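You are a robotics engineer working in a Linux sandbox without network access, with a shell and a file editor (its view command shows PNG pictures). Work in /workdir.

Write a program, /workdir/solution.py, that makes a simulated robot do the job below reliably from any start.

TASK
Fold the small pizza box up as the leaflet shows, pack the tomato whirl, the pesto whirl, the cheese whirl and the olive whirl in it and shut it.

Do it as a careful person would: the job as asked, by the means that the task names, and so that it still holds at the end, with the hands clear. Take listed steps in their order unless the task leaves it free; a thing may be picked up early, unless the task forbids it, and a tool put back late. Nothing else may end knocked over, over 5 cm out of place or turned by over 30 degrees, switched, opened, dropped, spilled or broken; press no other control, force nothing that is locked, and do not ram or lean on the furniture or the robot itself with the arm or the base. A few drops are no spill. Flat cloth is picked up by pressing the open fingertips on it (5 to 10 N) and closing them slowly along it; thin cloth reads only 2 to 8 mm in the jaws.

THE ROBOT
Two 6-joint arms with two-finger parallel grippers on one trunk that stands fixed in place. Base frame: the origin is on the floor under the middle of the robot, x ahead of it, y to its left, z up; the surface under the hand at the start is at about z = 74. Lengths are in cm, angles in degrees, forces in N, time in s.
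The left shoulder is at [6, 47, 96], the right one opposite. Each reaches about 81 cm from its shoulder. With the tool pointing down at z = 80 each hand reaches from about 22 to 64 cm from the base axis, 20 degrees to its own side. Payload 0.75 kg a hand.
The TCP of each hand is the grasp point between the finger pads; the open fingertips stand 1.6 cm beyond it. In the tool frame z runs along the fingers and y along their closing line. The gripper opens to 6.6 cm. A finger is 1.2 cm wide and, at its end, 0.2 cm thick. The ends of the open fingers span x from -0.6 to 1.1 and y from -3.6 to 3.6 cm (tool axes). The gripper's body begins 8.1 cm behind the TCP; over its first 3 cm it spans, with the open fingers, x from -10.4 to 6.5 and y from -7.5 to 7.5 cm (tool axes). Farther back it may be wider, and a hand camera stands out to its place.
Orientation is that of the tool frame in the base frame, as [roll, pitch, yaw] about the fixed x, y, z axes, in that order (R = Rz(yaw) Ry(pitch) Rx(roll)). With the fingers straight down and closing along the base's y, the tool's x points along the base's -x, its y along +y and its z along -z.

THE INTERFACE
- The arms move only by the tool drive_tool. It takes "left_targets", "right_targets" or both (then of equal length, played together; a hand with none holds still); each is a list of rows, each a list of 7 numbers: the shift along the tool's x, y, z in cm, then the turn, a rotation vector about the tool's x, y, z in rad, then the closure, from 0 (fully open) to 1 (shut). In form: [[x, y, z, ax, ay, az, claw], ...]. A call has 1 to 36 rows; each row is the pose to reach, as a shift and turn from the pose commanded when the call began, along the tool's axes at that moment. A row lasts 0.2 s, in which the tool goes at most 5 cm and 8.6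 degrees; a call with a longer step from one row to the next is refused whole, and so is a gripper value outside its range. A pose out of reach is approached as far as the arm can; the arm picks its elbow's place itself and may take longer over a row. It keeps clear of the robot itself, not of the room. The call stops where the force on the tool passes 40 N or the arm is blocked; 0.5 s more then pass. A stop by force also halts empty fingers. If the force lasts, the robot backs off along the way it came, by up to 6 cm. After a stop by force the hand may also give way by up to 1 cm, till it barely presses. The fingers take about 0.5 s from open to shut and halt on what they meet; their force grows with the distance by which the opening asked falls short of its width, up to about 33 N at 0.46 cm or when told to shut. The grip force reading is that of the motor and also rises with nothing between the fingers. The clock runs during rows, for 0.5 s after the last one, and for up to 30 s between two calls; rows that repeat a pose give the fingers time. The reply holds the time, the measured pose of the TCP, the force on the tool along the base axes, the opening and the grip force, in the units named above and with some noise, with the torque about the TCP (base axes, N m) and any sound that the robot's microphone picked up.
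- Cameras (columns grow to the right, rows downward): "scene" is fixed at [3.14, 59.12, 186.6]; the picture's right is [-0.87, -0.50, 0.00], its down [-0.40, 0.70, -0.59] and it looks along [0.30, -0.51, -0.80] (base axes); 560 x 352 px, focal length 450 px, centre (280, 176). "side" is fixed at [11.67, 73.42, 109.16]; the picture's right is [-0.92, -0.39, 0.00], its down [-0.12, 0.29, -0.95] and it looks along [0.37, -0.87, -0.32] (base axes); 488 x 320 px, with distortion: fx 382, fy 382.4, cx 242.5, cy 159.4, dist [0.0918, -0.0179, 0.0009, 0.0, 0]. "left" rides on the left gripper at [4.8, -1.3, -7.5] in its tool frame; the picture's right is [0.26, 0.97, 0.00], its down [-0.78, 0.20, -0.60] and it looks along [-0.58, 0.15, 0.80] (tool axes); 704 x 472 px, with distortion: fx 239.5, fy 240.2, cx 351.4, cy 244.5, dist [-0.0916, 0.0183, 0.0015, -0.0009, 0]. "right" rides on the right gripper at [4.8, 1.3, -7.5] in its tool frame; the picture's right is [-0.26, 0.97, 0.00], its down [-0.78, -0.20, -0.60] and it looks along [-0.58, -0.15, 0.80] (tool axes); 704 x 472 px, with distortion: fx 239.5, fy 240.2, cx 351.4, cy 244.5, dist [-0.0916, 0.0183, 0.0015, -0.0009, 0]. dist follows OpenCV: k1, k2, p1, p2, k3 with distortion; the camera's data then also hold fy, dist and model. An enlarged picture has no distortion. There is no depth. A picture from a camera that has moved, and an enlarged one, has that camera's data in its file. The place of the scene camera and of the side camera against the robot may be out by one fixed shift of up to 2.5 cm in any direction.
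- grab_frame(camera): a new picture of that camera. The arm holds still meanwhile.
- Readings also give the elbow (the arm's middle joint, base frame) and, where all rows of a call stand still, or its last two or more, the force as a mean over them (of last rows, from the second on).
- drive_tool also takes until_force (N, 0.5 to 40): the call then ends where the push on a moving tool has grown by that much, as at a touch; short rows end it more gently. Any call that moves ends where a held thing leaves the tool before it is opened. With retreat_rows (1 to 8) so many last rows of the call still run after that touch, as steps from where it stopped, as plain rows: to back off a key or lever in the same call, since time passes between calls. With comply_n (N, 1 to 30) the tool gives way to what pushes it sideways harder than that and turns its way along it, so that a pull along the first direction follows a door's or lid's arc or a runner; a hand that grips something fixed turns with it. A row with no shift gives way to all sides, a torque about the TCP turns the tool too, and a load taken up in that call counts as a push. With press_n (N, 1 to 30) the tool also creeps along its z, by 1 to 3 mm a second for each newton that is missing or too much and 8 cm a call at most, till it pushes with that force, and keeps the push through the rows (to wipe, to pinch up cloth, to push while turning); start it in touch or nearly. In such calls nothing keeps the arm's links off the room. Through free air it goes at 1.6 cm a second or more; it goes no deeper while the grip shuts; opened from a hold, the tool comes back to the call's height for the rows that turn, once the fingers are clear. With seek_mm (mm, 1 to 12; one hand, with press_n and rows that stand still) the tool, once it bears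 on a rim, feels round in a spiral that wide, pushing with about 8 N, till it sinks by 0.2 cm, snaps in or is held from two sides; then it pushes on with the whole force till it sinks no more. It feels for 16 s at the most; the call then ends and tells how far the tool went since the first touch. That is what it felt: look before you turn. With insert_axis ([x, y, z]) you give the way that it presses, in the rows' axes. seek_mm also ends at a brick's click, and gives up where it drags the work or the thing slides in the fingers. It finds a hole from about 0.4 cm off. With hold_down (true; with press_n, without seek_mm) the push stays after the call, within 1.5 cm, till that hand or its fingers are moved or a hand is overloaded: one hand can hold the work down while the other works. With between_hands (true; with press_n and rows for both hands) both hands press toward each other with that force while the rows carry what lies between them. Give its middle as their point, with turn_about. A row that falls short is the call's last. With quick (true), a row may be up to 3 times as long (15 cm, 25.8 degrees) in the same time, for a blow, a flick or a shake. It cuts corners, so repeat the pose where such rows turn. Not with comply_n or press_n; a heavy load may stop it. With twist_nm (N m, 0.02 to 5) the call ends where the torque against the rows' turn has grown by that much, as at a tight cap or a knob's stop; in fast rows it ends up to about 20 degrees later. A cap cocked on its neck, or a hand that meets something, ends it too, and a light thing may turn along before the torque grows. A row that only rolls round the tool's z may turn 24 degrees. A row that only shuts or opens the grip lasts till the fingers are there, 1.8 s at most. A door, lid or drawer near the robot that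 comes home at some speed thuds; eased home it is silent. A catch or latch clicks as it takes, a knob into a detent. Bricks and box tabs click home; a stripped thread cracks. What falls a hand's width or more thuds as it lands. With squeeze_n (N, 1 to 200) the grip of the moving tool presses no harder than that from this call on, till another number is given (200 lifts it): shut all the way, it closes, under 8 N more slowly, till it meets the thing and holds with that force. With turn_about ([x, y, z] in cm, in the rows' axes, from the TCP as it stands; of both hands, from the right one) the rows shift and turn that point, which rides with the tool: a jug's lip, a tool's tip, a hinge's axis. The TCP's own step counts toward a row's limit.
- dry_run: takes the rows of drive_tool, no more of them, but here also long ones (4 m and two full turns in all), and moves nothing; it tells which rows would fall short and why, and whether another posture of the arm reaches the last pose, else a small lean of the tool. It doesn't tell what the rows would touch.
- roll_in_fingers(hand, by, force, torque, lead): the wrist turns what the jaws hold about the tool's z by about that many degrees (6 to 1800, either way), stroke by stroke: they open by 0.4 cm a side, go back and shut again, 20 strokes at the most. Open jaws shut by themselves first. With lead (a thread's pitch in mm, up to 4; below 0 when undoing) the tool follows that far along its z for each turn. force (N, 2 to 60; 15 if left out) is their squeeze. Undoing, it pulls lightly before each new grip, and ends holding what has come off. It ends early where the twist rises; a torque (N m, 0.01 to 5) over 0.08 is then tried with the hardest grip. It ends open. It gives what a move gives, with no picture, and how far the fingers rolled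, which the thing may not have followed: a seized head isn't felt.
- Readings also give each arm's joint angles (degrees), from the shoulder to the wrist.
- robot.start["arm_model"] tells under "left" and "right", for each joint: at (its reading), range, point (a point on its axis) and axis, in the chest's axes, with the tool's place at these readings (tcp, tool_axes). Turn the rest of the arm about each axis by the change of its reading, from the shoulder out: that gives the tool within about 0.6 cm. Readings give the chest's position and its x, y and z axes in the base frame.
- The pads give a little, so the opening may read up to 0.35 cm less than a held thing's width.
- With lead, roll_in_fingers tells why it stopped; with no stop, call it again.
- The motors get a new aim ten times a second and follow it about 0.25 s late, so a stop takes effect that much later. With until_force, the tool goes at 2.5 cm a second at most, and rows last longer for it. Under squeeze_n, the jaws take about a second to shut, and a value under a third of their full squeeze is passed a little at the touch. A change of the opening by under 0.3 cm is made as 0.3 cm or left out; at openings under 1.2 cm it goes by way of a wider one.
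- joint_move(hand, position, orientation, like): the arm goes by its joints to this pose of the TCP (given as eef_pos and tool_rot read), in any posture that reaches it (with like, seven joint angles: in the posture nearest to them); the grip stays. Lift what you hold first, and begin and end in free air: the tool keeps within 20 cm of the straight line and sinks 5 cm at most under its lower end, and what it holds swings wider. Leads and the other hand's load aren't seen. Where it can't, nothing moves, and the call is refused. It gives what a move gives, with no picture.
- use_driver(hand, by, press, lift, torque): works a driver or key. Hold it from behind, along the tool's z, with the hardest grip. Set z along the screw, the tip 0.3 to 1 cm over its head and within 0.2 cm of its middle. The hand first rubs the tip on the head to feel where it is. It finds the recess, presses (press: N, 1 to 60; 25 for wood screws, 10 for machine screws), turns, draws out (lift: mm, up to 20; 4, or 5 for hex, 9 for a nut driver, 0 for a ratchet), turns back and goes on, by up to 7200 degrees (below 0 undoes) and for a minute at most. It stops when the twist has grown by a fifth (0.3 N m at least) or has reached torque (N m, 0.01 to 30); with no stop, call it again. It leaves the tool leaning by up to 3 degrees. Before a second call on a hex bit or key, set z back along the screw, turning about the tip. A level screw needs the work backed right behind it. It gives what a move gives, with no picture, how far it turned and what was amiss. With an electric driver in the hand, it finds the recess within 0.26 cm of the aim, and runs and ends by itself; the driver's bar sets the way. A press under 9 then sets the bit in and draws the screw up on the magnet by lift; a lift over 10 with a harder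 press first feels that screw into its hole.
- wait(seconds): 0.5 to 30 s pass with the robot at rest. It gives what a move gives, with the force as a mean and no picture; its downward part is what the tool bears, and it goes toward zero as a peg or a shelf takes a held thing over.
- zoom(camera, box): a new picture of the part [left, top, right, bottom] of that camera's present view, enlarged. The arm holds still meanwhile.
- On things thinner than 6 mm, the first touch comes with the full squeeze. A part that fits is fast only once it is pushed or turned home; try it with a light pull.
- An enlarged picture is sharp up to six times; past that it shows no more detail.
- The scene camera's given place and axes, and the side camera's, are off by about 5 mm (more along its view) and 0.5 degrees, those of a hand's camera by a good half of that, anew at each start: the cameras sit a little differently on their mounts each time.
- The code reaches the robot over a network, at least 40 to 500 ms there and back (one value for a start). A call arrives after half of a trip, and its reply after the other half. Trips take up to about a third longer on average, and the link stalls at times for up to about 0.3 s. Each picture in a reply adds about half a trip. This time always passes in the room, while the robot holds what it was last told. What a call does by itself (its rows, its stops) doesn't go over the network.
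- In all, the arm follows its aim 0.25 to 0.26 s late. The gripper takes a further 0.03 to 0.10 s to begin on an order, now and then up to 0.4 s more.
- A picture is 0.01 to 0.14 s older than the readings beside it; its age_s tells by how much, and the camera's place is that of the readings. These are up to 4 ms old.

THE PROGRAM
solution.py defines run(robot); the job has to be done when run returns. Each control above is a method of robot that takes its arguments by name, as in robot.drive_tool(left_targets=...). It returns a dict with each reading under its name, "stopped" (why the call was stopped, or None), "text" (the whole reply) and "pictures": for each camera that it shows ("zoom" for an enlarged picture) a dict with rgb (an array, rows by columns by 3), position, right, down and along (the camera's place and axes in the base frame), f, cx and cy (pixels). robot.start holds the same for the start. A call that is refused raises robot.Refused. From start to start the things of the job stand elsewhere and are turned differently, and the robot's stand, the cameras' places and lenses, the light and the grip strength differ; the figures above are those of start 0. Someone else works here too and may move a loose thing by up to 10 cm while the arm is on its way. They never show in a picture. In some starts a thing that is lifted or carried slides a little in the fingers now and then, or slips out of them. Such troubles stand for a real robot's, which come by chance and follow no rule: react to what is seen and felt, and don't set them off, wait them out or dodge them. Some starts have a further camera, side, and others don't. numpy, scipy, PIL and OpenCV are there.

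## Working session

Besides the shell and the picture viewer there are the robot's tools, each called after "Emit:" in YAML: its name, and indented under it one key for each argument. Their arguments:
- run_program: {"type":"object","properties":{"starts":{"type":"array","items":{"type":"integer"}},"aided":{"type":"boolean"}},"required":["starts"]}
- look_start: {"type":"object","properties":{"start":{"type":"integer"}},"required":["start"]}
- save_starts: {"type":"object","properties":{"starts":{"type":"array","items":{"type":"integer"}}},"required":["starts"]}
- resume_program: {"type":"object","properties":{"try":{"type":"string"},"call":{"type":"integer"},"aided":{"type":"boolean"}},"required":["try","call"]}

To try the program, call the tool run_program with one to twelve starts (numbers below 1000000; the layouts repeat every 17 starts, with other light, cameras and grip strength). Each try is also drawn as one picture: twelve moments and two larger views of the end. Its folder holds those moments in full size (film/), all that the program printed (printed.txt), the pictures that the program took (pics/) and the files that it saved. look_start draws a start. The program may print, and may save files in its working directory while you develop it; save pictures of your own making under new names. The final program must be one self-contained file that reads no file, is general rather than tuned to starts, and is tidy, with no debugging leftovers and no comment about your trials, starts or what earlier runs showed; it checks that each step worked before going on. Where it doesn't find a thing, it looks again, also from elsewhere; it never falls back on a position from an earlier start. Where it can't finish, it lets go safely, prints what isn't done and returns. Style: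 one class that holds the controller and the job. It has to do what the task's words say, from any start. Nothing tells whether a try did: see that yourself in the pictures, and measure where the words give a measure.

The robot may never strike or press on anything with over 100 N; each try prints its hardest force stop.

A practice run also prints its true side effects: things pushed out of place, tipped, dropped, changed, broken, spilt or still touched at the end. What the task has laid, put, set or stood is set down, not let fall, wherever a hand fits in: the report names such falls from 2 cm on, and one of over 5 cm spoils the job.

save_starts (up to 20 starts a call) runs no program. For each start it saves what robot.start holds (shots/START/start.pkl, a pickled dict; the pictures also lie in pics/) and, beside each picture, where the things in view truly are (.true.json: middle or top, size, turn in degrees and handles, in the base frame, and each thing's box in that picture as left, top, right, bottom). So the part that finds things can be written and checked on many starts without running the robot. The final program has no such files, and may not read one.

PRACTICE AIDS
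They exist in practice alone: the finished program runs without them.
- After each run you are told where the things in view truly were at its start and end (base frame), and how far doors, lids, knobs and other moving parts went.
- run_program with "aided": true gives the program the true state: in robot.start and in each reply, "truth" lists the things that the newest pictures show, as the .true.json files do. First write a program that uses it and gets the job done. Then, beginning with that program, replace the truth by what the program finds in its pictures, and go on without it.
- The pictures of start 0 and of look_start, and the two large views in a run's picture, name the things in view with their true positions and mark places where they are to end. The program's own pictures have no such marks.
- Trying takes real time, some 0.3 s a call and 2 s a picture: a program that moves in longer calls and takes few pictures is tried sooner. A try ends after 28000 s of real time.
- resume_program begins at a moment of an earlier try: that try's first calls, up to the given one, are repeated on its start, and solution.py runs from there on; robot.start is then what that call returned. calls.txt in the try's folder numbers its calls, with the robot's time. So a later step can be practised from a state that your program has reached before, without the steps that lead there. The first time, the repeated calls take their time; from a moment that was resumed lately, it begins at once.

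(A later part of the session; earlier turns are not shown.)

```bash
cd /workdir && for s in 0 3 1 ; do echo "#### $s"; awk '/== 4/{f=1} /== 5|Trying to roll/{if(f)exit} f' runs/074_start$s/log.txt | cut -c1-190; done
```

```text
#### 0
== 4 fold in the back ears: ok t=540 | rbe=82 rs=77 rfe=82 lbe=82 fr=41 ls=77 to=5 lfe=81 in=28 @=35.7,19.1,180
SAVED s4 at call 277
 279 look l ok 73/164 [73, 68, 28, 47] box 36.2,18.9,179 e(0.5,-0.2,-1) fr=40/41 to=8/5 in=25/28
 281 look r ok 53/134  box 36.2,18.8,180 e(0.5,-0.3,-0) 
   284 hold_sides r at -0.2,3.3,4.7 e -0.2,-0.0,0.1 w6.6/6.6 g0 F-5,-8,9 | 
   285 hold_sides r at -0.2,3.4,4.6 e -0.2,-0.0,0.0 w6.5/6.6 g0 F2,3,16 | 
   286 hold_sides r at -0.2,3.6,4.1 e -0.2,0.2,-0.1 w5.4/5.6 g0 F2,-1,21 | rbe=80 rs=85 lbe=80 ls=84
   287 hold_sides r at -0.2,3.7,3.7 e -0.2,0.3,-0.2 w4.5/4.7 g0 F-2,-4,26 | rbe=78 rs=92 rfe=88 lbe=76 fr=37 ls=92 lfe=88 @=35.7,19.2,180
   288 hold_sides r at -0.2,3.5,3.8 e -0.2,0.2,0.0 w4.1/4.0 g2 F-2,-6,25 | rbe=80 lbe=79
 289 look l ok 62/132  box 36.3,19.1,179 e(0.6,-0.1,-1) 
   293 roll_strip l at -0.2,-7.9,5.0 e -0.2,-0.1,0.4 w2.9/2.9 g1 F-6,3,3 | rfe=90 fr=90 to=36 lfe=90 in=53
   294 roll_strip r at -0.2,3.8,3.7 e -0.2,0.4,-0.3 w4.5/4.5 g0 F-7,-14,9 | 
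   295 roll_strip l at -0.2,-7.6,4.7 e -0.2,0.2,0.4 w2.4/2.5 g1 F1,1,3 | to=57
   !! 296 ['stopped in row 4 (left hand): the held thing left the tool; the commanded pose is now the measured one']
   297 recover r at -0.2,3.6,3.8 e -0.0,-0.0,0.0 w4.5/4.5 g0 F4,6,14 | rbe=82 to=80
   298 roll_strip l at -0.3,-7.7,4.3 e -0.3,0.2,0.4 w2.0/2.0 g4 F-2,-2,0 | in=51
   299 roll_strip l at 0.1,-7.5,3.2 e 0.1,0.1,-0.1 w2.6/2.5 g1 F-7,4,5 | to=93
   300 roll_strip l at -0.0,-7.4,2.2 e -0.0,-0.0,-0.3 w3.0/3.0 g0 F-5,3,6 | to=95 in=53
   301 roll_strip l at -0.0,-7.7,1.2 e -0.0,-0.0,-0.2 w3.9/3.9 g1 F-6,4,4 | to=97 in=58
   302 roll_strip l at -0.0,-7.6,1.2 e -0.0,0.2,-0.1 w3.3/3.2 g2 F-1,-1,-6 | in=62 @=35.7,19.2,180 tilt1
   303 roll_strip l at 0.1,-7.5,1.5 e 0.1,0.3,0.2 w2.8/2.8 g5 F9,-14,-6 | ba=3 @=35.7,19.3,180 tilt3
   !! 304 ['stopped in row 3 (left hand): the held thing left the tool; the commanded pose is now the measured one']
   305 recover r at -0.3,3.9,3.7 e -0.1,0.1,-0.1 w4.5/4.5 g0 F7,11,12 | rbe=77 ba=1 lbe=73 to=84 in=78 @=35.7,19.5,180 tilt1
   306 roll_strip l at 0.0,-7.9,1.5 e 0.0,0.0,0.3 w2.4/2.4 g2 F0,-1,-2 | 
   !! 307 ['stopped in row 1 (left hand): the held thing left the tool; the commanded pose is now the measured one']
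   308 recover r at -0.3,3.9,3.6 e -0.2,0.1,-0.0 w4.5/4.5 g0 F6,10,14 | 
   309 roll_strip l at -0.1,-8.1,1.5 e -0.1,0.0,0.3 w1.9/1.9 g3 F8,-8,-4 | to=77 in=91 @=35.7,19.4,180 tilt1
   !! 310 ['stopped in row 3 (left hand): the held thing left the tool; the commanded pose is now the measured one']
   311 recover r at -0.3,4.0,3.7 e -0.1,0.1,0.1 w4.5/4.5 g0 F0,2,16 | to=70 in=108 @=35.8,19.3,179 tilt1
   312 roll_strip l at -0.1,-8.2,1.3 e -0.1,-0.1,0.1 w1.5/1.5 g0 F8,-6,-5 | 
   313 roll_strip l at 0.0,-8.3,1.3 e 0.0,-0.1,0.1 w1.1/1.1 g0 F8,-7,-0 | lbe=75
   314 roll_strip l at 0.1,-8.3,1.3 e 0.1,0.0,0.1 w0.8/0.7 g24 F7,-8,1 | in=111
   315 roll_strip l at 0.1,-8.3,1.3 e 0.1,0.1,0.1 w0.8/0.0 g24 F8,-6,-1 | 
   316 roll_strip l at 0.1,-8.4,1.0 e 0.1,-0.1,0.0 w0.8/0.0 g24 F2,-2,23 | lbe=73 @=35.7,19.3,180
   317 roll_strip l at -0.1,-9.7,10.2 e -0.1,-0.0,0.2 w6.6/6.6 g0 F-1,0,-9 | fr=88 in=84 @=35.7,19.3,180 tilt1
   318 settle l at -0.2,-7.9,12.3 e -0.2,0.2,0.3 w6.6/6.6 g0 F0,0,-8 | in=80
 319 look l ok 40/92 [19, 40] box 36.3,19.1,179 e(0.6,-0.2,-1) fr=89/88 to=81/70 in=95/80 lbe=84/74
   320 settle l at 0.3,-8.5,6.2 e 0.3,-0.4,-0.3 w6.6/6.6 g0 F3,-1,5 | in=77
   323 seat_tabs l at -0.1,-8.1,5.5 e -0.1,0.0,0.1 w6.6/6.6 g0 F9,-3,32 | rbe=75 to=81 in=61 @=35.7,19.3,180
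   324 seat_tabs l at -0.1,-7.9,12.6 e -0.0,0.2,0.1 w6.6/6.6 g0 F-1,0,-8 | to=79
 325 look l ok 38/89 [17, 38] box 36.3,19.1,179 e(0.6,-0.2,-1) fr=86/87 to=83/79 in=96/62 rbe=83/76 lbe=83/73
   326 settle l at 0.1,-8.0,6.6 e 0.1,0.1,0.1 w6.6/6.6 g0 F2,-1,5 | to=77
   327 seat_tabs l at 0.1,-8.2,5.5 e 0.1,-0.1,0.1 w6.5/6.6 g0 F-0,0,40 | to=82 in=58
   !! 328 ['stopped in row 1 (left hand): the force on the tool passed its limit at 40 N (the readings are from after the ']
   329 recover r at -0.3,4.1,3.6 e -0.0,0.0,-0.0 w4.5/4.5 g0 F3,4,16 | fr=86 @=35.8,19.3,180
   329 seat_tabs l STOP at 0.1,-8.2,5.5 e 0.0,0.0,0.0 w6.6/6.6 g0 F2,-3,3 | 
#### 3
== 4 fold in the back ears: ok t=530 | rs=72 rbe=82 rfe=81 fr=39 to=4 ls=75 lfe=80 in=16 lbe=84 @=35.7,19.3,180
SAVED s4 at call 261
 263 look l ok 77/152 [77, 77, 27, 49] box 35.7,19.2,179 e(0.0,-0.1,-1) fr=36/38 to=4/3 in=17/16
 265 look r ok 65/131  box 35.9,19.3,180 e(0.2,-0.0,-0) 
   269 hold_sides r at 0.2,3.2,4.8 e 0.2,-0.0,0.2 w6.6/6.6 g0 F-7,-11,8 | rs=74 rbe=84
   270 hold_sides r at 0.0,3.3,4.7 e 0.0,0.1,0.1 w6.5/6.6 g0 F-3,-6,19 | 
   271 hold_sides r at -0.1,3.4,4.4 e -0.1,0.1,0.1 w5.5/5.6 g0 F-2,-3,23 | rs=82 rbe=82 ls=79 lbe=82
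   272 hold_sides r at -0.1,3.4,4.0 e -0.1,0.2,0.1 w4.5/4.7 g0 F3,0,23 | rs=88 rfe=84 ls=84
   273 hold_sides r at 0.0,3.4,3.8 e 0.0,0.2,0.1 w3.9/4.0 g0 F-8,-10,25 | rs=92 rfe=88 fr=36 ls=89 lfe=84 @=35.8,19.3,180
 274 look l ok 65/127  box 35.9,19.3,179 e(0.1,0.0,-1) 
   276 roll_strip l at -0.2,-7.9,4.7 e -0.2,-0.1,0.1 w3.1/2.9 g1 F0,4,-2 | rfe=90 fr=90 to=58 lfe=90 in=29
   277 roll_strip r at 0.2,3.4,3.8 e 0.2,0.1,-0.2 w4.5/4.5 g0 F-4,-6,7 | @=35.9,19.3,180
   278 roll_strip l at -0.2,-7.7,4.5 e -0.2,0.1,0.3 w2.4/2.5 g3 F0,1,-2 | to=77 lbe=84
   279 roll_strip l at -0.2,-7.9,4.0 e -0.2,0.0,0.1 w2.1/2.0 g1 F-0,0,-1 | rbe=84 fr=88 to=95 in=40 @=35.9,19.2,180
   280 roll_strip l at 0.0,-7.6,3.2 e 0.0,0.1,-0.1 w2.4/2.5 g2 F-9,5,5 | to=97 in=47
   281 roll_strip l at -0.0,-7.3,2.5 e -0.0,0.0,-0.0 w3.0/3.0 g1 F-7,6,7 | @=35.9,19.3,180
   282 roll_strip l at -0.1,-7.5,1.3 e -0.1,0.2,-0.1 w3.9/3.9 g1 F-9,5,6 | in=56
   !! 283 ['stopped in row 2 (left hand): the held thing left the tool; the commanded pose is now the measured one']
   284 recover r at 0.1,3.5,3.7 e -0.1,0.2,-0.1 w4.5/4.5 g0 F5,6,14 | rbe=81 ba=2 ls=91 in=62 lbe=82 @=35.8,19.4,180 tilt2
   285 roll_strip l at -0.0,-7.7,1.3 e -0.0,0.1,0.0 w3.1/3.2 g4 F-1,1,-2 | 
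   !! 286 ['stopped in row 3 (left hand): the held thing left the tool; the commanded pose is now the measured one']
   287 recover r at 0.0,3.6,3.7 e -0.0,0.1,-0.1 w4.5/4.5 g0 F6,10,13 | fr=90 to=90 in=69 lbe=80
   288 roll_strip l at -0.0,-7.5,1.4 e -0.0,0.3,0.1 w2.7/2.8 g7 F11,-13,-8 | 
   !! 289 ['stopped in row 3 (left hand): the held thing left the tool; the commanded pose is now the measured one']
   290 recover r at 0.0,3.7,3.6 e 0.0,0.1,-0.1 w4.5/4.5 g0 F6,7,13 | rbe=79 to=77 in=89 @=35.8,19.5,180 tilt2
   291 roll_strip l at 0.1,-7.8,1.5 e 0.1,0.1,0.2 w2.4/2.4 g1 F4,-5,-5 | 
   !! 292 ['stopped in row 3 (left hand): the held thing left the tool; the commanded pose is now the measured one']
   293 recover r at -0.0,3.7,3.6 e -0.0,0.1,-0.1 w4.5/4.5 g0 F5,7,13 | rbe=76 to=74 in=95 lbe=77 @=35.8,19.6,180 tilt2
   294 roll_strip l at -0.0,-8.1,1.4 e -0.0,0.0,0.1 w1.9/1.9 g1 F2,-2,-5 | 
   295 roll_strip l at 0.0,-8.3,1.2 e 0.0,-0.1,-0.0 w1.5/1.5 g0 F6,-4,-7 | to=70 in=107 @=35.9,19.5,180 tilt1
   !! 296 ['stopped in row 3 (left hand): the held thing left the tool; the commanded pose is now the measured one']
   297 recover r at 0.0,3.8,3.5 e 0.0,0.1,-0.1 w4.5/4.5 g0 F-0,2,15 | in=111
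   298 roll_strip l at 0.0,-8.3,1.3 e 0.0,-0.1,0.0 w0.8/1.1 g26 F8,-6,-8 | 
   299 roll_strip l at 0.0,-8.4,1.3 e 0.0,-0.0,-0.0 w0.9/0.7 g14 F11,-9,-1 | 
   300 roll_strip l at 0.1,-8.4,1.2 e 0.1,-0.1,-0.1 w0.9/0.0 g8 F10,-7,-1 | 
   301 roll_strip l at 0.3,-8.5,0.7 e 0.3,-0.2,-0.3 w0.9/0.0 g8 F3,-2,13 | rbe=74 ba=0 lbe=74 @=35.8,19.5,180
   302 roll_strip l at -0.1,-9.8,10.1 e -0.1,-0.1,0.1 w6.6/6.6 g0 F-0,-0,-10 | in=106
   303 settle l at -0.1,-8.0,12.1 e -0.1,0.1,0.1 w6.6/6.6 g0 F1,0,-9 | @=35.8,19.5,180 tilt1
 304 look l ok 42/95 [20, 42] box 36.0,19.4,180 e(0.2,-0.1,0) fr=90/90 to=81/70 in=95/106 rbe=84/75 lbe=85/75
   307 seat_tabs l at -0.0,-8.3,5.5 e -0.0,-0.2,0.1 w6.6/6.6 g0 F-2,2,30 | fr=88 to=78 in=79 @=35.8,19.5,180
   308 seat_tabs l at -0.2,-8.5,12.5 e -0.2,-0.2,-0.0 w6.6/6.6 g0 F-0,-1,-8 | to=76
 309 look l ok 44/93 [19, 44] box 36.0,19.4,180 e(0.2,-0.1,0) fr=87/88 to=81/76 in=95/77 rbe=84/74 lbe=85/74
   310 settle l at -0.2,-8.4,6.5 e -0.2,-0.3,-0.0 w6.6/6.6 g0 F3,-1,6 | to=74 in=77
   312 settle l at -0.0,-8.1,6.5 e -0.0,-0.0,-0.0 w6.6/6.6 g0 F1,1,-8 | @=35.8,19.5,180 tilt1
   313 seat_tabs l at 0.0,-8.1,5.5 e 0.0,0.0,0.1 w6.6/6.6 g0 F2,0,36 | to=80 in=66 @=35.8,19.5,180
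   314 seat_tabs l at -0.0,-7.9,12.5 e -0.0,0.2,-0.0 w6.6/6.6 g0 F-0,-1,-8 | to=77
 315 look l ok 43/94 [18, 43] box 36.0,19.4,180 e(0.2,-0.1,0) fr=86/87 to=83/77 in=96/66 rbe=84/74 lbe=85/74
   316 settle l at 0.1,-8.0,6.7 e 0.1,0.1,0.2 w6.6/6.6 g0 F3,-1,6 | to=75
   !! 318 ['stopped in row 10 (left hand): the force on the tool passed its limit at 44 N (the readings are from after the']
   319 recover r at 0.2,3.9,3.6 e 0.0,0.0,-0.0 w4.5/4.5 g0 F-3,1,17 | to=81 in=58
   319 seat_tabs l STOP at 0.1,-8.2,5.5 e 0.0,0.0,-0.0 w6.6/6.6 g0 F0,-2,3 | 
   320 seat_tabs l at -0.1,-8.0,12.6 e -0.1,0.2,0.1 w6.6/6.6 g0 F-0,0,-8 | 
 321 look l ok 37/92 [17, 37] box 36.0,19.4,180 e(0.2,-0.1,0) fr=86/87 to=83/80 in=96/59 rbe=84/74 lbe=85/74
   322 roll_front r at -0.1,3.5,11.1 e -0.1,0.2,-0.7 w6.6/6.6 g0 F1,4,-8 | rs=80 rfe=85 fr=50 to=51 ls=81 lfe=83 @=35.7,19.6,180
#### 1
== 4 fold in the back ears: ok t=605 | rbe=83 rs=77 lbe=83 rfe=83 fr=33 to=1 ls=77 in=29 lfe=81 @=37.1,19.8,179
SAVED s4 at call 264
 266 look l ok 66/138 [66, 66, 28, 43] box 37.4,20.2,179 e(0.3,0.4,0) fr=33/33 to=6/1 in=22/29
 268 look r ok 55/131  box 37.8,20.5,179 e(0.7,0.7,0) 
   270 hold_sides r at -0.4,3.2,5.0 e -0.4,-0.1,0.4 w6.6/6.6 g0 F-10,-15,12 | rbe=87 rs=80 lbe=86
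   271 hold_sides r at -0.5,3.3,4.9 e -0.5,0.0,0.4 w6.5/6.6 g0 F8,9,17 | rbe=85
   272 hold_sides r at -0.6,3.6,4.1 e -0.6,0.4,-0.1 w5.5/5.6 g0 F-7,-12,24 | rbe=81 rs=90 lbe=78 rfe=86 ls=88 lfe=83 @=36.9,19.9,180 tilt1
   273 hold_sides r at -0.6,3.6,3.9 e -0.6,0.3,0.0 w4.7/4.7 g0 F-2,-7,27 | rs=92 rfe=88 fr=28 ls=92 lfe=88 @=36.8,19.9,180
   274 hold_sides r at -0.9,3.6,3.9 e -0.9,0.4,0.1 w4.0/4.0 g0 F-10,-19,28 | rs=89 rfe=84 @=36.6,19.9,180
 275 look l ok 45/109  box 37.5,20.8,180 e(0.9,0.9,0) in=22/29
   277 roll_strip l at -0.3,-8.2,4.8 e -0.3,-0.5,0.2 w3.1/3.0 g1 F-1,5,1 | lbe=80 rfe=90 fr=90 to=36 in=56 lfe=90
   278 roll_strip r at -0.9,3.7,3.9 e -0.9,0.4,-0.1 w4.5/4.5 g0 F1,-3,6 | rbe=84
   279 roll_strip l at -0.4,-7.8,4.4 e -0.4,-0.0,0.2 w2.6/2.5 g2 F-1,0,-0 | lbe=82 to=61
   280 roll_strip l at -0.4,-7.8,4.2 e -0.4,0.1,0.3 w2.1/2.0 g1 F0,-1,2 | to=79
   281 roll_strip l at -0.0,-7.4,3.3 e -0.0,0.2,-0.1 w2.4/2.5 g1 F-6,2,8 | to=92 @=36.5,19.9,180
   282 roll_strip l at -0.2,-7.2,2.4 e -0.2,0.2,-0.0 w3.0/3.0 g1 F-8,3,7 | lbe=84 fr=88
   283 roll_strip l at 0.1,-7.5,1.1 e 0.1,0.1,-0.2 w3.7/3.9 g1 F-8,6,5 | lbe=82 to=94 @=36.4,20.3,179
   284 roll_strip l at -0.0,-7.6,1.4 e -0.0,0.1,0.0 w3.1/3.2 g6 F-6,4,-1 | fr=90 in=64 @=36.4,20.3,178 tilt1
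   !! 285 ['stopped in row 3 (left hand): the held thing left the tool; the commanded pose is now the measured one']
   286 recover r at -0.4,3.5,3.9 e -0.0,0.2,-0.1 w4.4/4.5 g0 F10,14,12 | rbe=82 rs=92 to=86 in=76 @=36.5,20.2,178
   287 roll_strip l at -0.1,-7.8,1.3 e -0.1,0.1,0.0 w2.8/2.8 g1 F11,-10,-5 | 
   !! 288 ['stopped in row 3 (left hand): the held thing left the tool; the commanded pose is now the measured one']
   289 recover r at -0.4,3.6,3.8 e -0.0,0.1,-0.1 w4.5/4.5 g0 F-9,-13,20 | to=82 in=83
   290 roll_strip l at -0.0,-7.9,1.4 e -0.0,0.1,0.1 w2.3/2.4 g2 F1,-2,-7 | 
   291 roll_strip l at 0.0,-8.0,1.3 e 0.0,0.0,0.1 w1.9/1.9 g8 F10,-8,-6 | to=76 in=93 @=36.5,20.3,179
   !! 292 ['stopped in row 2 (left hand): the held thing left the tool; the commanded pose is now the measured one']
   293 recover r at -0.4,3.6,3.8 e 0.0,0.1,-0.0 w4.5/4.5 g0 F8,11,13 | to=71 in=103
   294 roll_strip l at -0.0,-8.2,1.4 e -0.0,-0.0,0.1 w1.4/1.5 g8 F6,-3,-4 | @=36.5,20.3,178
   !! 295 ['stopped in row 3 (left hand): the held thing left the tool; the commanded pose is now the measured one']
   296 recover r at -0.4,3.6,3.8 e -0.0,0.0,0.0 w4.5/4.5 g0 F5,8,15 | in=109 @=36.5,20.2,178
   297 roll_strip l at 0.0,-8.3,1.4 e 0.0,-0.1,0.1 w1.1/1.1 g0 F3,0,-5 | 
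   298 roll_strip l at 0.0,-8.3,1.3 e 0.0,-0.0,0.0 w0.8/0.7 g22 F7,-3,-0 | lbe=80
   299 roll_strip l at 0.0,-8.4,1.3 e 0.0,-0.0,0.0 w0.8/0.0 g22 F7,-2,-0 | 
   300 roll_strip l at -0.0,-8.3,1.3 e -0.0,-0.0,0.3 w0.8/0.0 g22 F1,1,31 | 
   301 roll_strip l at -0.1,-9.6,10.1 e -0.1,0.0,0.1 w6.6/6.6 g0 F-0,-1,-8 | 
 303 look l ok 39/101 [23, 39] box 37.6,20.8,179 e(1.1,0.6,1) fr=90/90 to=82/70 in=95/108
   305 seat_tabs l at -0.0,-8.3,5.7 e -0.0,-0.2,0.3 w6.5/6.6 g0 F-2,2,38 | rbe=80 to=73 in=106
   306 seat_tabs l at -0.1,-8.3,12.8 e -0.1,-0.0,0.1 w6.6/6.6 g0 F0,-0,-7 | 
 307 look l ok 36/89 [25, 36] box 37.6,20.9,179 e(1.1,0.7,1) fr=90/90 to=82/72 in=95/106
   311 seat_tabs l at -0.1,-8.2,5.7 e -0.1,-0.1,0.3 w6.5/6.6 g0 F-4,5,36 | lbe=78
   312 seat_tabs l at -0.2,-8.1,12.9 e -0.1,0.0,0.2 w6.6/6.6 g0 F0,-2,-8 | 
 313 look l ok 35/91 [24, 35] box 37.6,20.9,179 e(1.1,0.7,1) fr=90/90 to=82/72 in=95/106
   !! 316 ['stopped in row 9 (left hand): the force on the tool passed its limit at 41 N (the readings are from after the ']
   317 recover r at -0.6,3.9,3.7 e -0.0,0.0,0.0 w4.5/4.5 g0 F-2,-1,17 | 
   317 seat_tabs l STOP at 0.0,-8.1,5.8 e 0.0,0.0,0.0 w6.5/6.6 g0 F2,-1,4 | 
   318 seat_tabs l at -0.2,-8.1,12.8 e -0.2,-0.0,0.0 w6.6/6.6 g0 F-0,0,-8 | 
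 319 look l ok 38/101 [24, 38] box 37.6,20.9,179 e(1.1,0.7,1) fr=90/90 to=82/72 in=95/107
   320 roll_front r at 0.1,3.3,11.4 e 0.1,0.0,-0.4 w6.6/6.6 g0 F8,13,-8 | lbe=76 to=71 in=108 @=36.1,20.2,177
```

```bash
cd /workdir && for s in 9 6; do echo "#### 072 $s"; awk '/== 4/{f=1} /== 5|Trying to roll/{if(f)exit} f' runs/072_start$s/log.txt | cut -c1-190; done
```

```text
#### 072 9
== 4 fold in the back ears: ok t=756 | rbe=81 rs=78 rfe=80 fr=41 lbe=86 to=4 in=15 lfe=79 ls=75 @=36.6,18.9,179
SAVED s4 at call 364
   365 settle l at -0.0,-12.5,13.3 e -0.0,0.2,-0.1 w6.5/6.6 g0 F13,-3,-3 | fr=38
 366 look l ok 80/152 [80, 65, 31, 53] box 36.0,19.0,179 e(-0.6,0.1,0) fr=35/38 to=8/3 in=15/14
 368 look r ok 65/130  box 36.1,19.0,180 e(-0.5,0.1,1) 
   372 hold_sides r at -0.1,3.2,4.9 e -0.1,-0.1,0.3 w6.6/6.6 g0 F-6,-10,10 | @=36.6,18.8,179
   373 hold_sides r at -0.0,3.2,4.8 e -0.0,-0.1,0.2 w6.5/6.6 g0 F-1,0,18 | @=36.7,18.9,179
   374 hold_sides r at 0.0,3.3,4.5 e 0.0,-0.0,0.2 w5.4/5.6 g0 F1,1,22 | rbe=79 rs=85 ls=82
   375 hold_sides r at 0.1,3.4,4.0 e 0.1,0.1,0.1 w4.5/4.7 g0 F0,1,23 | rs=92 rfe=88 lfe=83 ls=88
   376 hold_sides r at 0.1,3.4,3.7 e 0.1,0.1,-0.0 w3.9/4.0 g0 F-10,-12,27 | lbe=84 lfe=86 ls=90 @=36.8,18.9,179
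 377 look l ok 65/130  box 36.2,19.1,179 e(-0.6,0.2,0) 
   380 roll_strip l at 0.1,-17.2,3.3 e 0.1,-0.1,-0.1 w3.0/3.0 g0 F-7,-1,8 | fr=32
   381 roll_strip l at 0.1,-15.2,3.2 e 0.1,-0.2,-0.2 w3.0/3.0 g0 F9,3,-11 | fr=36
   382 roll_strip l at -0.0,-12.4,4.5 e -0.0,-0.1,-0.3 w4.1/4.1 g0 F10,3,-12 | fr=65 lfe=88
   383 roll_strip l at -0.1,-9.6,5.0 e -0.1,-0.2,-0.1 w3.8/3.7 g0 F8,3,-11 | rfe=90 fr=88 lfe=90
   384 roll_strip l at -0.4,-8.6,4.9 e -0.4,-0.6,-0.1 w3.5/3.4 g0 F8,10,-3 | fr=91 to=33 in=25 @=36.9,18.9,179
   385 roll_strip l at -0.5,-8.2,4.9 e -0.5,-0.4,0.3 w2.9/2.9 g1 F-2,7,0 | to=56 @=36.9,18.8,179
   386 roll_strip l at -0.5,-7.9,4.8 e -0.5,-0.1,0.6 w2.4/2.5 g1 F-5,7,7 | to=70 in=30
   387 roll_strip l at -0.5,-7.8,4.7 e -0.5,0.1,0.8 w1.9/2.0 g2 F-8,5,10 | to=79 in=34 @=36.9,18.8,178
   388 roll_strip l at -0.2,-7.5,3.2 e -0.2,0.2,-0.1 w2.6/2.5 g1 F-9,5,7 | lbe=86 to=98 in=42 @=36.9,18.8,179
   389 roll_strip l at -0.3,-7.3,2.4 e -0.3,0.1,-0.1 w3.0/3.0 g1 F-6,4,8 | in=46
   390 roll_strip l at -0.0,-7.6,1.1 e -0.0,0.1,-0.2 w3.7/3.9 g0 F-9,6,6 | rbe=81 in=56
   391 roll_strip l at 0.0,-7.6,1.2 e 0.0,0.2,-0.1 w3.2/3.2 g1 F-5,2,-3 | in=58 @=36.9,18.9,179
   392 roll_strip l at -0.0,-7.5,1.3 e -0.0,0.3,-0.0 w2.9/2.8 g4 F10,-13,0 | in=60
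   393 roll_strip l at -0.1,-7.7,1.4 e -0.1,0.3,0.1 w2.5/2.4 g7 F5,-8,-0 | to=89 in=72 @=36.9,18.9,178
   394 roll_strip l at -0.1,-7.8,1.4 e -0.1,0.2,0.1 w2.1/1.9 g7 F10,-11,0 | to=81 in=84
   395 roll_strip l at -0.1,-8.1,1.4 e -0.1,0.1,0.1 w1.6/1.5 g10 F8,-8,-0 | fr=89 to=74 in=96 @=37.0,18.8,178
   !! 396 ['stopped in row 3 (left hand): the held thing left the tool; the commanded pose is now the measured one']
   397 roll_strip l at -0.2,-8.3,1.4 e -0.2,-0.1,0.2 w0.8/1.1 g26 F11,-5,-4 | to=70 in=110
   398 roll_strip l at -0.1,-8.3,1.4 e -0.1,0.1,0.1 w0.8/0.7 g14 F10,-6,1 | 
   399 roll_strip l at -0.1,-8.3,1.4 e -0.1,0.0,0.1 w0.9/0.0 g8 F9,-7,-0 | 
   400 roll_strip l at 0.1,-8.3,0.7 e 0.1,-0.0,-0.3 w0.9/0.0 g8 F4,-3,11 | to=80 in=100 @=36.9,18.9,179
   !! 401 ['heard: click, click']
   401 roll_strip l at 0.0,-9.6,10.1 e 0.0,0.1,0.1 w6.6/6.6 g0 F-1,2,-9 | 
 403 look l ok 37/90 [18, 37] box 36.5,19.1,179 e(-0.4,0.2,0) fr=90/90 to=82/80 in=95/99
   406 settle l at 0.0,-8.1,6.5 e 0.0,0.0,-0.0 w6.6/6.6 g0 F1,-2,-7 | lbe=84
   407 roll_front l at 0.1,-8.0,5.4 e 0.1,0.1,-0.0 w6.6/6.6 g0 F3,-2,30 | to=91 in=88
   408 roll_front l at 0.2,-8.0,12.3 e 0.1,0.0,-0.0 w6.6/6.6 g0 F-1,1,-8 | 
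 409 look l ok 41/93 [21, 41] box 36.5,19.1,179 e(-0.4,0.2,0) fr=90/90 to=83/91 in=95/88
   410 roll_front r at -0.8,2.5,17.1 e -0.8,-0.8,5.3 w6.6/6.6 g0 F10,15,-7 | 
#### 072 6
== 4 fold in the back ears: ok t=1017 | rbe=81 lbe=81 rs=79 ls=78 rfe=81 fr=40 to=3 in=15 lfe=79 @=36.5,19.3,180
SAVED s4 at call 622
 624 look l ok 72/154 [70, 72, 28, 45] box 36.0,18.8,179 e(-0.5,-0.5,-1) fr=39/40 to=7/3 in=15/15
 626 look r ok 64/133  box 36.0,18.8,180 e(-0.5,-0.5,-0) 
   629 hold_sides r at 0.1,3.6,4.6 e 0.1,0.1,-0.1 w6.6/6.6 g0 F-8,-11,11 | lbe=84 ls=80 @=36.6,19.3,180
   630 hold_sides r at 0.0,3.6,4.5 e 0.0,0.1,-0.1 w6.4/6.6 g0 F3,5,17 | rbe=79 rs=81
   631 hold_sides r at 0.1,3.7,4.1 e 0.1,0.2,-0.1 w5.5/5.6 g0 F2,3,20 | rbe=76 lbe=82 rs=87 ls=86 lfe=82
   632 hold_sides r at 0.1,3.8,3.7 e 0.1,0.3,-0.2 w4.5/4.7 g0 F-3,-4,23 | rs=92 ls=91 rfe=88 fr=37 lfe=87
   633 hold_sides r at 0.3,3.7,3.6 e 0.3,0.2,-0.1 w4.0/4.0 g0 F-4,-7,24 | lbe=80
 634 look l ok 59/132  box 36.2,19.0,180 e(-0.4,-0.3,-0) 
   638 roll_strip l at 0.1,-16.9,3.4 e 0.1,0.0,-0.2 w3.1/3.1 g0 F-6,-1,7 | 
   639 roll_strip l at 0.2,-14.9,3.4 e 0.2,0.0,-0.2 w3.1/3.1 g0 F7,3,-10 | 
   640 roll_strip l at 0.2,-12.3,4.7 e 0.2,-0.0,-0.1 w4.1/4.1 g0 F7,4,-10 | fr=64
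   641 roll_strip l at 0.1,-9.6,5.2 e 0.1,-0.1,0.0 w3.8/3.7 g0 F8,3,-10 | rfe=90 fr=86 lfe=90
   642 roll_strip l at -0.2,-8.6,5.1 e -0.2,-0.6,0.1 w3.4/3.4 g0 F8,10,-5 | lbe=82 fr=91 to=22 in=28 @=36.7,19.3,180
   643 roll_strip l at -0.3,-8.1,4.9 e -0.3,-0.3,0.3 w2.9/2.9 g0 F-4,7,-1 | to=56 @=36.7,19.2,180
   644 roll_strip l at -0.4,-7.9,4.8 e -0.4,-0.1,0.5 w2.6/2.5 g1 F-1,6,6 | to=69 in=31
   645 roll_strip l at -0.5,-7.7,4.9 e -0.5,0.2,1.0 w2.0/2.0 g1 F-7,4,10 | to=73 in=37
   646 roll_strip l at -0.2,-7.4,3.5 e -0.2,0.2,0.2 w2.3/2.5 g2 F-7,5,8 | to=98 in=43
   647 roll_strip l at -0.1,-7.2,2.6 e -0.1,0.2,0.1 w3.0/3.0 g1 F-7,4,8 | in=46
   648 roll_strip l at -0.0,-7.4,1.3 e -0.0,0.2,-0.0 w3.9/3.9 g1 F-7,6,5 | in=55
   649 roll_strip l at -0.0,-7.3,1.4 e -0.0,0.5,0.0 w3.2/3.2 g2 F-3,1,-3 | rbe=78 in=58 @=36.7,19.3,180
   650 roll_strip l at -0.1,-7.5,1.6 e -0.1,0.4,0.3 w2.8/2.8 g1 F8,-9,-4 | to=90 in=70 @=36.7,19.2,180 tilt1
   651 roll_strip l at 0.1,-7.5,1.4 e 0.1,0.4,0.2 w2.5/2.4 g8 F8,-10,1 | @=36.7,19.3,180
   652 roll_strip l at -0.0,-7.7,1.4 e -0.0,0.4,0.2 w2.1/1.9 g11 F6,-7,-0 | fr=89 to=83 in=82
   653 roll_strip l at 0.0,-7.9,1.5 e 0.0,0.3,0.2 w1.7/1.5 g11 F5,-6,1 | to=75 in=95
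   !! 654 ['stopped in row 3 (left hand): the held thing left the tool; the commanded pose is now the measured one']
   655 roll_strip l at -0.1,-8.1,1.5 e -0.1,0.1,0.2 w1.1/1.1 g0 F6,-6,-5 | to=70 in=109 @=36.8,19.2,180
   656 roll_strip l at -0.0,-8.4,1.3 e -0.0,-0.1,0.1 w0.8/0.7 g22 F6,-4,-2 | rbe=76 lbe=80 @=36.8,19.5,180
   657 roll_strip l at 0.0,-8.5,1.3 e 0.0,-0.1,0.1 w0.8/0.0 g23 F4,-3,-1 | 
   658 roll_strip l at 0.0,-8.5,1.3 e 0.0,-0.2,0.3 w0.8/0.0 g22 F-3,1,28 | to=73 in=107
   659 roll_strip l at -0.1,-9.7,10.2 e -0.1,-0.0,0.2 w6.6/6.6 g0 F-0,-0,-9 | to=77 in=102 @=36.7,19.6,180
 661 look l ok 37/90 [19, 37] box 36.3,19.3,180 e(-0.4,-0.3,-0) fr=90/90 to=83/77 in=95/102
   !! 664 ['heard: click, click']
   664 roll_front l at -0.0,-8.1,5.4 e -0.0,-0.0,0.0 w6.6/6.6 g0 F5,-4,30 | rs=90 to=90 in=89
   665 roll_front l at -0.2,-8.0,12.6 e -0.1,0.1,0.2 w6.6/6.6 g0 F-1,-0,-8 | 
 666 look l ok 38/90 [9, 38] box 36.3,19.3,180 e(-0.4,-0.3,-0) fr=90/89 to=82/90 in=95/89
   667 roll_front r at -0.7,3.0,16.7 e -0.7,-0.5,4.9 w6.6/6.6 g0 F8,11,-7 | 
```

```bash
cd /workdir && for s in 6 2 12 13 ; do echo "#### $s"; awk '/== 4/{f=1} /== 5|Trying to roll/{if(f)exit} f' runs/074_start$s/log.txt | grep -v '!!' | grep -E -v 'settle|pull|bring' | cut -c1-170 | head -34; done
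```

```text
#### 6
== 4 fold in the back ears: ok t=617 | rbe=83 lbe=82 rs=72 ls=77 rfe=81 fr=39 to=4 in=30 lfe=80 @=36.2,19.3,180
SAVED s4 at call 319
 322 look l ok 65/154 [65, 65, 26, 44] box 35.7,18.9,179 e(-0.5,-0.4,-1) fr=41/39 to=6/4 in=22/29
 324 look r ok 65/131  box 35.7,18.9,179 e(-0.5,-0.4,-1) 
   326 hold_sides r at -0.1,3.2,4.7 e -0.1,-0.1,0.1 w6.6/6.6 g0 F-4,-8,8 | rbe=85 rs=74
   327 hold_sides r at -0.3,3.4,4.6 e -0.3,0.1,0.1 w6.5/6.6 g0 F6,5,16 | rbe=83 rs=76
   328 hold_sides r at -0.4,3.6,4.2 e -0.4,0.2,0.0 w5.4/5.6 g0 F-2,-6,23 | rbe=81 lbe=79 rs=83 ls=83 @=36.2,19.3,180 tilt1
   329 hold_sides r at -0.5,3.7,3.7 e -0.5,0.4,-0.2 w4.5/4.7 g0 F-3,-6,26 | rbe=79 lbe=76 rs=89 ls=89 rfe=85 lfe=85 @=36.1,19.4,180 tilt1
   330 hold_sides r at -0.4,3.7,3.5 e -0.4,0.4,-0.2 w4.0/4.0 g0 F-6,-11,25 | rs=92 ls=92 rfe=88 fr=37 lfe=88
 331 look l ok 60/134  box 35.6,18.9,180 e(-0.5,-0.5,-0) lbe=84/75
   334 roll_strip l at -0.3,-8.0,4.8 e -0.3,-0.2,0.2 w3.1/2.9 g1 F-4,4,-1 | rfe=90 fr=90 to=34 in=58 lfe=90
   335 roll_strip r at -0.4,3.7,3.7 e -0.4,0.3,-0.2 w4.5/4.5 g0 F2,3,2 | lbe=74 in=60 @=36.0,19.3,180
   337 recover r at -0.4,3.6,3.6 e 0.0,-0.0,-0.2 w4.4/4.5 g0 F6,8,12 | rbe=77 lbe=72 to=40 in=69
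   338 roll_strip l at -0.4,-7.8,4.6 e -0.4,-0.1,0.3 w2.6/2.5 g4 F-3,3,1 | in=74
   340 recover r at -0.5,3.8,3.6 e -0.0,0.1,-0.1 w4.5/4.5 g0 F0,1,15 | rbe=75 fr=86 to=30 in=112
   341 roll_strip l at -0.5,-8.0,4.2 e -0.5,-0.1,0.3 w1.9/2.0 g5 F6,1,1 | lbe=70 fr=88
   342 roll_strip l at -0.0,-7.8,3.2 e -0.0,-0.2,-0.2 w2.4/2.5 g3 F-9,8,6 | to=32 in=117
   343 roll_strip l at -0.0,-7.5,2.3 e -0.0,-0.1,-0.2 w2.8/3.0 g3 F-10,9,6 | 
   344 roll_strip l at 0.0,-7.7,1.2 e 0.0,-0.0,-0.2 w3.7/3.9 g2 F-8,7,5 | to=30 in=113
   345 roll_strip l at -0.0,-7.7,1.4 e -0.0,0.0,0.0 w3.2/3.2 g1 F-1,1,-2 | ba=2 to=27 in=121 @=36.1,19.3,180 tilt2
   346 roll_strip l at 0.1,-7.7,1.3 e 0.1,0.2,0.0 w2.9/2.8 g1 F10,-9,-7 | in=124
   347 roll_strip l at 0.0,-7.8,1.2 e 0.0,0.2,-0.0 w2.2/2.4 g6 F10,-8,-8 | fr=90 in=132 @=36.1,19.4,180 tilt3
   348 roll_strip l at 0.1,-7.9,1.2 e 0.1,0.2,-0.1 w2.2/1.9 g13 F11,-10,-2 | to=25 in=134
   349 roll_strip l at 0.1,-7.8,1.2 e 0.1,0.3,-0.1 w2.1/1.5 g30 F10,-11,-2 | 
   350 roll_strip l at 0.2,-7.9,1.1 e 0.2,0.4,-0.2 w2.0/1.1 g30 F10,-13,-3 | @=36.0,19.4,180 tilt2
   351 roll_strip l at 0.3,-7.9,1.0 e 0.3,0.4,-0.2 w2.0/0.7 g30 F10,-13,-5 | to=27
   352 roll_strip l at 0.2,-7.9,1.1 e 0.2,0.5,-0.2 w2.1/0.0 g8 F6,-9,-6 | @=36.0,19.4,180 tilt3
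   353 roll_strip l at -0.0,-9.3,10.4 e -0.0,0.4,0.4 w6.6/6.6 g0 F-2,-1,-8 | ba=24 rbe=72 lbe=72 rs=84 ls=84 fr=86 to=22 in=100 @=36.3,21.3,174 tilt24
   355 recover r at 0.2,3.9,2.9 e -0.0,0.0,-0.2 w4.4/4.5 g0 F4,5,13 | ba=26 lbe=67 ls=81 rfe=101 to=15 in=91 @=36.6,22.0,168 tilt26
#### 2
== 4 fold in the back ears: ok t=581 | rbe=84 rs=75 lbe=85 rfe=84 ls=76 fr=42 to=17 lfe=84 in=19 @=38.1,21.0,181
SAVED s4 at call 248
 251 look l ok 67/145 [67, 66, 27, 40] box 38.1,20.8,180 e(-0.0,-0.2,-1) fr=42/41 to=8/17 in=25/19
 253 look r ok 59/137  box 38.3,21.1,180 e(0.2,0.1,-1) to=8/17
   256 hold_sides r at 0.1,3.2,4.7 e 0.1,0.0,0.1 w6.6/6.6 g0 F-8,-12,9 | 
   257 hold_sides r at 0.1,3.3,4.6 e 0.1,0.1,0.1 w6.5/6.6 g0 F4,6,16 | rs=77
   258 hold_sides r at 0.0,3.4,4.3 e 0.0,0.1,0.1 w5.4/5.6 g0 F1,-0,22 | rbe=81 rs=85 ls=81
   259 hold_sides r at 0.1,3.5,3.9 e 0.1,0.2,-0.0 w4.5/4.7 g0 F-6,-9,26 | rbe=78 rs=91 lbe=82 rfe=88 ls=87 @=38.2,21.1,180
   260 hold_sides r at 0.2,3.2,3.8 e 0.2,-0.0,0.1 w4.0/4.0 g0 F-12,-19,29 | rbe=80 lbe=84 ls=89 lfe=86 @=38.3,21.1,180
 261 look l ok 52/123  box 38.4,21.1,180 e(0.1,0.0,-0) to=8/17
   265 roll_strip l at -0.2,-8.1,4.8 e -0.2,-0.3,0.2 w3.0/2.9 g0 F3,6,-0 | rfe=90 fr=90 to=57 lfe=90 in=32
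   266 roll_strip r at 0.3,3.2,3.8 e 0.3,-0.1,-0.1 w4.4/4.5 g0 F3,6,4 | rbe=83 lbe=86 @=38.4,21.1,181
   267 roll_strip l at -0.3,-7.8,4.6 e -0.3,0.0,0.4 w2.5/2.5 g3 F-2,4,2 | to=69 in=37
   269 recover r at 0.3,3.2,3.8 e 0.0,0.0,-0.0 w4.4/4.5 g0 F10,14,12 | lbe=84 ls=91 to=93 in=33
   271 recover r at 0.3,3.3,3.8 e -0.0,0.0,0.1 w4.4/4.5 g0 F0,1,16 | 
   272 roll_strip l at -0.3,-7.9,4.3 e -0.3,0.0,0.4 w2.0/2.0 g2 F0,1,4 | to=95
   273 roll_strip l at -0.2,-7.7,3.4 e -0.2,-0.1,0.0 w2.3/2.5 g2 F-9,6,9 | to=98 in=47
   274 roll_strip l at -0.2,-7.4,2.6 e -0.2,-0.1,0.1 w2.8/3.0 g2 F-8,7,9 | in=49
   275 roll_strip l at -0.0,-7.5,1.2 e -0.0,0.2,-0.2 w3.9/3.9 g1 F-9,5,4 | in=54
   277 recover r at 0.4,3.4,3.6 e 0.0,0.0,-0.1 w4.4/4.5 g0 F0,-1,16 | to=91 in=67 @=38.4,21.1,181 tilt1
   278 roll_strip l at -0.1,-7.6,1.4 e -0.1,0.2,0.0 w3.2/3.2 g2 F-6,3,-3 | @=38.4,21.1,181 tilt2
   279 roll_strip l at -0.0,-7.6,1.3 e -0.0,0.3,0.0 w2.6/2.8 g8 F10,-10,-7 | to=88 in=73
   281 recover r at 0.4,3.3,3.7 e 0.0,0.0,0.0 w4.5/4.5 g0 F5,9,12 | to=82 in=82
   282 roll_strip l at -0.1,-7.8,1.5 e -0.1,0.2,0.2 w2.4/2.4 g2 F7,-8,-5 | 
   283 roll_strip l at -0.1,-8.0,1.3 e -0.1,0.0,0.0 w1.8/1.9 g6 F8,-6,-6 | to=76 in=93 @=38.4,21.1,181 tilt1
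   285 recover r at 0.3,3.4,3.7 e -0.1,0.1,0.1 w4.5/4.5 g0 F10,13,12 | to=70 in=109 @=38.4,21.0,181 tilt1
   286 roll_strip l at -0.1,-8.3,1.3 e -0.1,-0.2,0.0 w1.5/1.5 g0 F8,-4,-6 | 
   287 roll_strip l at -0.0,-8.2,1.2 e -0.0,0.0,-0.0 w1.1/1.1 g0 F10,-7,0 | 
   288 roll_strip l at 0.0,-8.2,1.2 e 0.0,0.1,-0.1 w0.9/0.7 g14 F9,-6,-2 | in=111
   289 roll_strip l at -0.0,-8.2,1.2 e -0.0,0.1,-0.0 w0.9/0.0 g8 F8,-5,-3 | 
   290 roll_strip l at 0.2,-8.4,0.6 e 0.2,-0.1,-0.4 w0.9/0.0 g8 F4,-4,14 | rbe=80 lbe=81 @=38.3,21.0,181
   291 roll_strip l at 0.1,-9.6,10.0 e 0.1,0.0,-0.0 w6.6/6.6 g0 F-2,0,-8 | in=106
 293 look l ok 36/83 [23, 36] box 38.6,21.1,181 e(0.3,0.1,-0) fr=89/90 to=82/70 in=95/106
   296 seat_tabs l at 0.1,-8.2,5.6 e 0.1,-0.1,0.2 w6.5/6.6 g0 F1,-1,36 | to=80 in=68
#### 12
== 4 fold in the back ears: ok t=605 | rbe=82 rs=74 lbe=82 ls=74 rfe=81 fr=42 to=5 lfe=80 in=28 @=37.3,20.5,181
SAVED s4 at call 307
 310 look l ok 97/185  box 37.1,20.1,180 e(-0.2,-0.4,-1) 
 318 look l ok 99/187  box 38.1,17.0,180 e(-0.2,-0.3,-1) 
 320 look l ok 71/140 [71, 71, 32, 46] box 38.2,16.8,180 e(-0.1,-0.5,-1) fr=41/42 to=7/5 in=24/28
 322 look r ok 46/132 [46, -17] box 38.5,17.2,181 e(0.2,-0.1,-0) 
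   324 hold_sides r at -0.4,3.3,5.1 e -0.4,-0.1,0.5 w6.6/6.6 g0 F-8,-14,12 | rs=78 lbe=84
   325 hold_sides r at -0.5,3.4,5.0 e -0.5,0.0,0.5 w6.5/6.6 g0 F6,8,18 | rs=80 lbe=82
   326 hold_sides r at -0.4,3.6,4.6 e -0.4,0.2,0.4 w5.3/5.6 g0 F0,-1,23 | rbe=80 rs=85 ls=80 @=38.3,17.3,181 tilt1
   327 hold_sides r at -0.4,3.6,4.4 e -0.4,0.2,0.5 w4.5/4.7 g0 F2,3,24 | rs=89 ls=85 rfe=85 fr=40 @=38.3,17.3,181
   328 hold_sides r at -0.4,3.6,4.1 e -0.4,0.3,0.3 w3.9/4.0 g0 F-7,-10,26 | rs=92 lbe=80 ls=92 rfe=88 lfe=88
 329 look l ok 62/125  box 38.5,17.3,181 e(0.2,-0.0,-0) 
   332 roll_strip l at -0.4,-7.9,4.9 e -0.4,-0.1,0.3 w3.0/3.0 g1 F-2,5,-0 | rfe=90 fr=90 to=33 lfe=90 in=57
   333 roll_strip r at -0.5,3.6,4.1 e -0.5,0.3,0.1 w4.4/4.5 g0 F1,-2,6 | @=38.2,17.3,181
   334 roll_strip l at -0.4,-7.7,4.6 e -0.4,0.1,0.4 w2.5/2.5 g2 F0,1,1 | to=53 in=59
   335 roll_strip l at -0.2,-7.9,4.2 e -0.2,-0.0,0.2 w2.0/2.0 g2 F-7,3,3 | rbe=83 lbe=82 fr=86 to=64 in=77 @=38.2,17.2,181
   336 roll_strip l at 0.1,-7.5,3.2 e 0.1,0.1,-0.2 w2.3/2.5 g2 F-7,4,5 | to=69 in=83
   337 roll_strip l at -0.0,-7.3,2.2 e -0.0,0.1,-0.3 w2.8/3.0 g2 F-3,2,6 | fr=88
   338 roll_strip l at 0.2,-7.4,1.1 e 0.2,0.2,-0.3 w3.7/3.9 g1 F-8,6,4 | to=67 in=86
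   339 roll_strip l at 0.0,-7.6,1.3 e 0.0,0.2,-0.1 w3.3/3.2 g3 F2,-3,-0 | in=91 @=38.2,17.3,181 tilt1
   341 recover r at -0.5,3.6,4.0 e -0.1,0.0,-0.0 w4.4/4.5 g0 F-7,-8,20 | ba=2 in=96 @=38.2,17.4,181 tilt2
   342 roll_strip l at 0.1,-7.7,1.3 e 0.1,0.2,0.0 w2.9/2.8 g1 F10,-10,-7 | 
   343 roll_strip l at 0.1,-7.7,1.3 e 0.1,0.2,0.0 w2.4/2.4 g1 F4,-7,-7 | to=65 in=99
   344 roll_strip l at 0.1,-7.9,1.2 e 0.1,0.1,-0.1 w1.8/1.9 g1 F9,-9,-8 | in=105
   345 roll_strip l at 0.1,-8.0,1.2 e 0.1,0.1,-0.1 w1.4/1.5 g2 F9,-8,-6 | fr=90 in=109
   346 roll_strip l at -0.0,-8.2,1.2 e -0.0,0.0,-0.0 w1.1/1.1 g2 F10,-7,-0 | in=113
   347 roll_strip l at -0.0,-8.3,1.2 e -0.0,0.0,-0.1 w0.9/0.7 g14 F9,-8,-1 | in=115
   348 roll_strip l at -0.0,-8.3,1.3 e -0.0,0.1,-0.0 w0.9/0.0 g14 F9,-7,-2 | 
   349 roll_strip l at 0.0,-8.4,0.6 e 0.0,-0.1,-0.4 w0.8/0.0 g14 F3,-4,13 | rbe=80 ba=0 lbe=78 @=38.1,17.5,181
   350 roll_strip l at 0.0,-9.7,10.2 e 0.0,-0.0,0.2 w6.6/6.6 g0 F-0,-1,-7 | ba=6 lbe=80 rfe=88 fr=52 to=36 lfe=88 in=68 @=38.1,17.8,181 tilt6
 352 look l FAIL 10/90 [10, 0, 10, 0] box 38.9,17.4,180 e(0.8,-0.4,-1) fr=53/52 to=37/36 in=60/68
#### 13
== 4 fold in the back ears: ok t=806 | rbe=84 rs=75 lbe=84 ls=78 rfe=84 lw=1 lfe=80 fr=42 to=1 in=31 @=36.9,19.5,180
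SAVED s4 at call 394
 397 look l ok 72/153 [72, 72, 33, 43] box 36.2,18.8,179 e(-0.7,-0.7,-1) fr=41/41 to=6/1 in=22/31
 399 look r ok 49/132  box 36.5,19.1,179 e(-0.4,-0.4,-1) in=22/31
   402 hold_sides r at -0.3,3.4,5.1 e -0.3,0.1,0.5 w6.6/6.6 g0 F-4,-8,10 | rs=78
   403 hold_sides r at -0.5,3.8,4.7 e -0.5,0.5,0.1 w6.4/6.6 g0 F8,8,15 | rbe=79 rs=83 lbe=78 ls=80 @=36.7,19.5,180 tilt1
   404 hold_sides r at -0.6,4.0,4.3 e -0.6,0.7,0.1 w5.4/5.6 g0 F7,4,19 | rbe=77 ba=2 rs=91 lbe=76 ls=86 rfe=87 lfe=82 fr=39 @=36.7,19.5,180 tilt2
   405 hold_sides r at -0.5,4.0,4.0 e -0.5,0.7,0.1 w4.6/4.7 g0 F-5,-10,26 | lbe=74 ls=92 lfe=88 @=36.7,19.5,180 tilt1
   406 hold_sides r at -0.6,3.9,3.9 e -0.6,0.6,0.2 w4.1/4.0 g1 F-4,-10,25 | ba=0 @=36.7,19.5,180
 407 look l ok 56/130  box 36.4,19.2,179 e(-0.3,-0.3,-1) in=22/31 rbe=84/77 lbe=85/74
   409 roll_strip l at -0.1,-7.9,4.9 e -0.1,-0.1,0.3 w2.9/3.0 g2 F-2,3,1 | rfe=90 lfe=90 fr=90 to=28 in=66
   410 roll_strip r at -0.7,3.9,4.0 e -0.7,0.6,0.1 w4.5/4.5 g0 F-0,-4,7 | @=36.6,19.5,180
   411 roll_strip l at -0.1,-7.9,4.5 e -0.1,-0.1,0.2 w2.7/2.5 g2 F-2,1,0 | rbe=79 to=48 in=70
   412 roll_strip l at -0.2,-7.8,4.3 e -0.2,0.1,0.3 w1.9/2.0 g3 F-2,2,2 | to=65 in=75
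   413 roll_strip l at 0.1,-7.8,3.1 e 0.1,-0.2,-0.2 w2.3/2.5 g1 F-8,6,7 | fr=87 to=73 in=79
   414 roll_strip l at 0.0,-7.3,2.4 e 0.0,0.0,-0.1 w2.9/3.0 g1 F-4,4,7 | 
   415 roll_strip l at 0.1,-7.7,1.1 e 0.1,-0.0,-0.2 w3.9/3.9 g1 F-8,5,3 | lbe=72 to=71 @=36.4,19.8,180
   417 recover r at -0.4,3.8,3.9 e -0.1,0.1,-0.1 w4.4/4.5 g0 F5,6,12 | rbe=77 ba=2 fr=89 to=66 in=91 @=36.5,19.9,179 tilt2
   418 roll_strip l at 0.0,-7.8,1.3 e 0.1,-0.1,-0.1 w3.1/3.2 g2 F-3,3,-3 | 
   419 roll_strip l at 0.0,-7.8,1.4 e 0.0,0.0,0.1 w2.7/2.8 g2 F9,-7,-7 | in=95
   420 roll_strip l at -0.0,-8.0,1.4 e -0.0,-0.0,0.2 w2.2/2.4 g2 F8,-7,-7 | in=99 @=36.5,19.9,179 tilt3
   421 roll_strip l at 0.0,-8.1,1.4 e 0.0,-0.0,0.2 w1.8/1.9 g2 F9,-7,-7 | in=104
   422 roll_strip l at 0.0,-8.3,1.3 e 0.0,-0.1,0.1 w1.4/1.5 g3 F9,-7,-6 | in=108 @=36.5,19.9,179 tilt2
   423 roll_strip l at 0.0,-8.5,1.4 e 0.0,-0.2,0.2 w1.1/1.1 g2 F7,-4,1 | in=110 @=36.5,19.9,179 tilt3
   424 roll_strip l at 0.1,-8.5,1.4 e 0.1,-0.2,0.1 w0.9/0.7 g15 F10,-7,-1 | to=68 in=112 @=36.5,19.8,179 tilt2
   425 roll_strip l at 0.0,-8.5,1.4 e 0.0,-0.2,0.1 w0.9/0.0 g15 F9,-5,-0 | 
   426 roll_strip l at 0.3,-8.5,0.7 e 0.3,-0.2,-0.3 w0.8/0.0 g15 F0,-1,16 | rbe=75 ba=0 lbe=69 @=36.3,19.8,180
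   427 roll_strip l at -0.3,-9.5,10.3 e -0.3,0.1,0.3 w6.6/6.6 g0 F-0,-1,-7 | ba=12 rs=88 ls=88 rfe=86 lfe=86 fr=52 to=40 in=66 @=36.3,20.7,178 tilt12
 429 look l FAIL 3/95 [3, -11, 3, -4] box 36.7,19.0,178 e(0.4,-1.7,-0) fr=54/52 to=47/40 in=63/66 ba=-0/12 rbe=84/74 lbe=85/70
```

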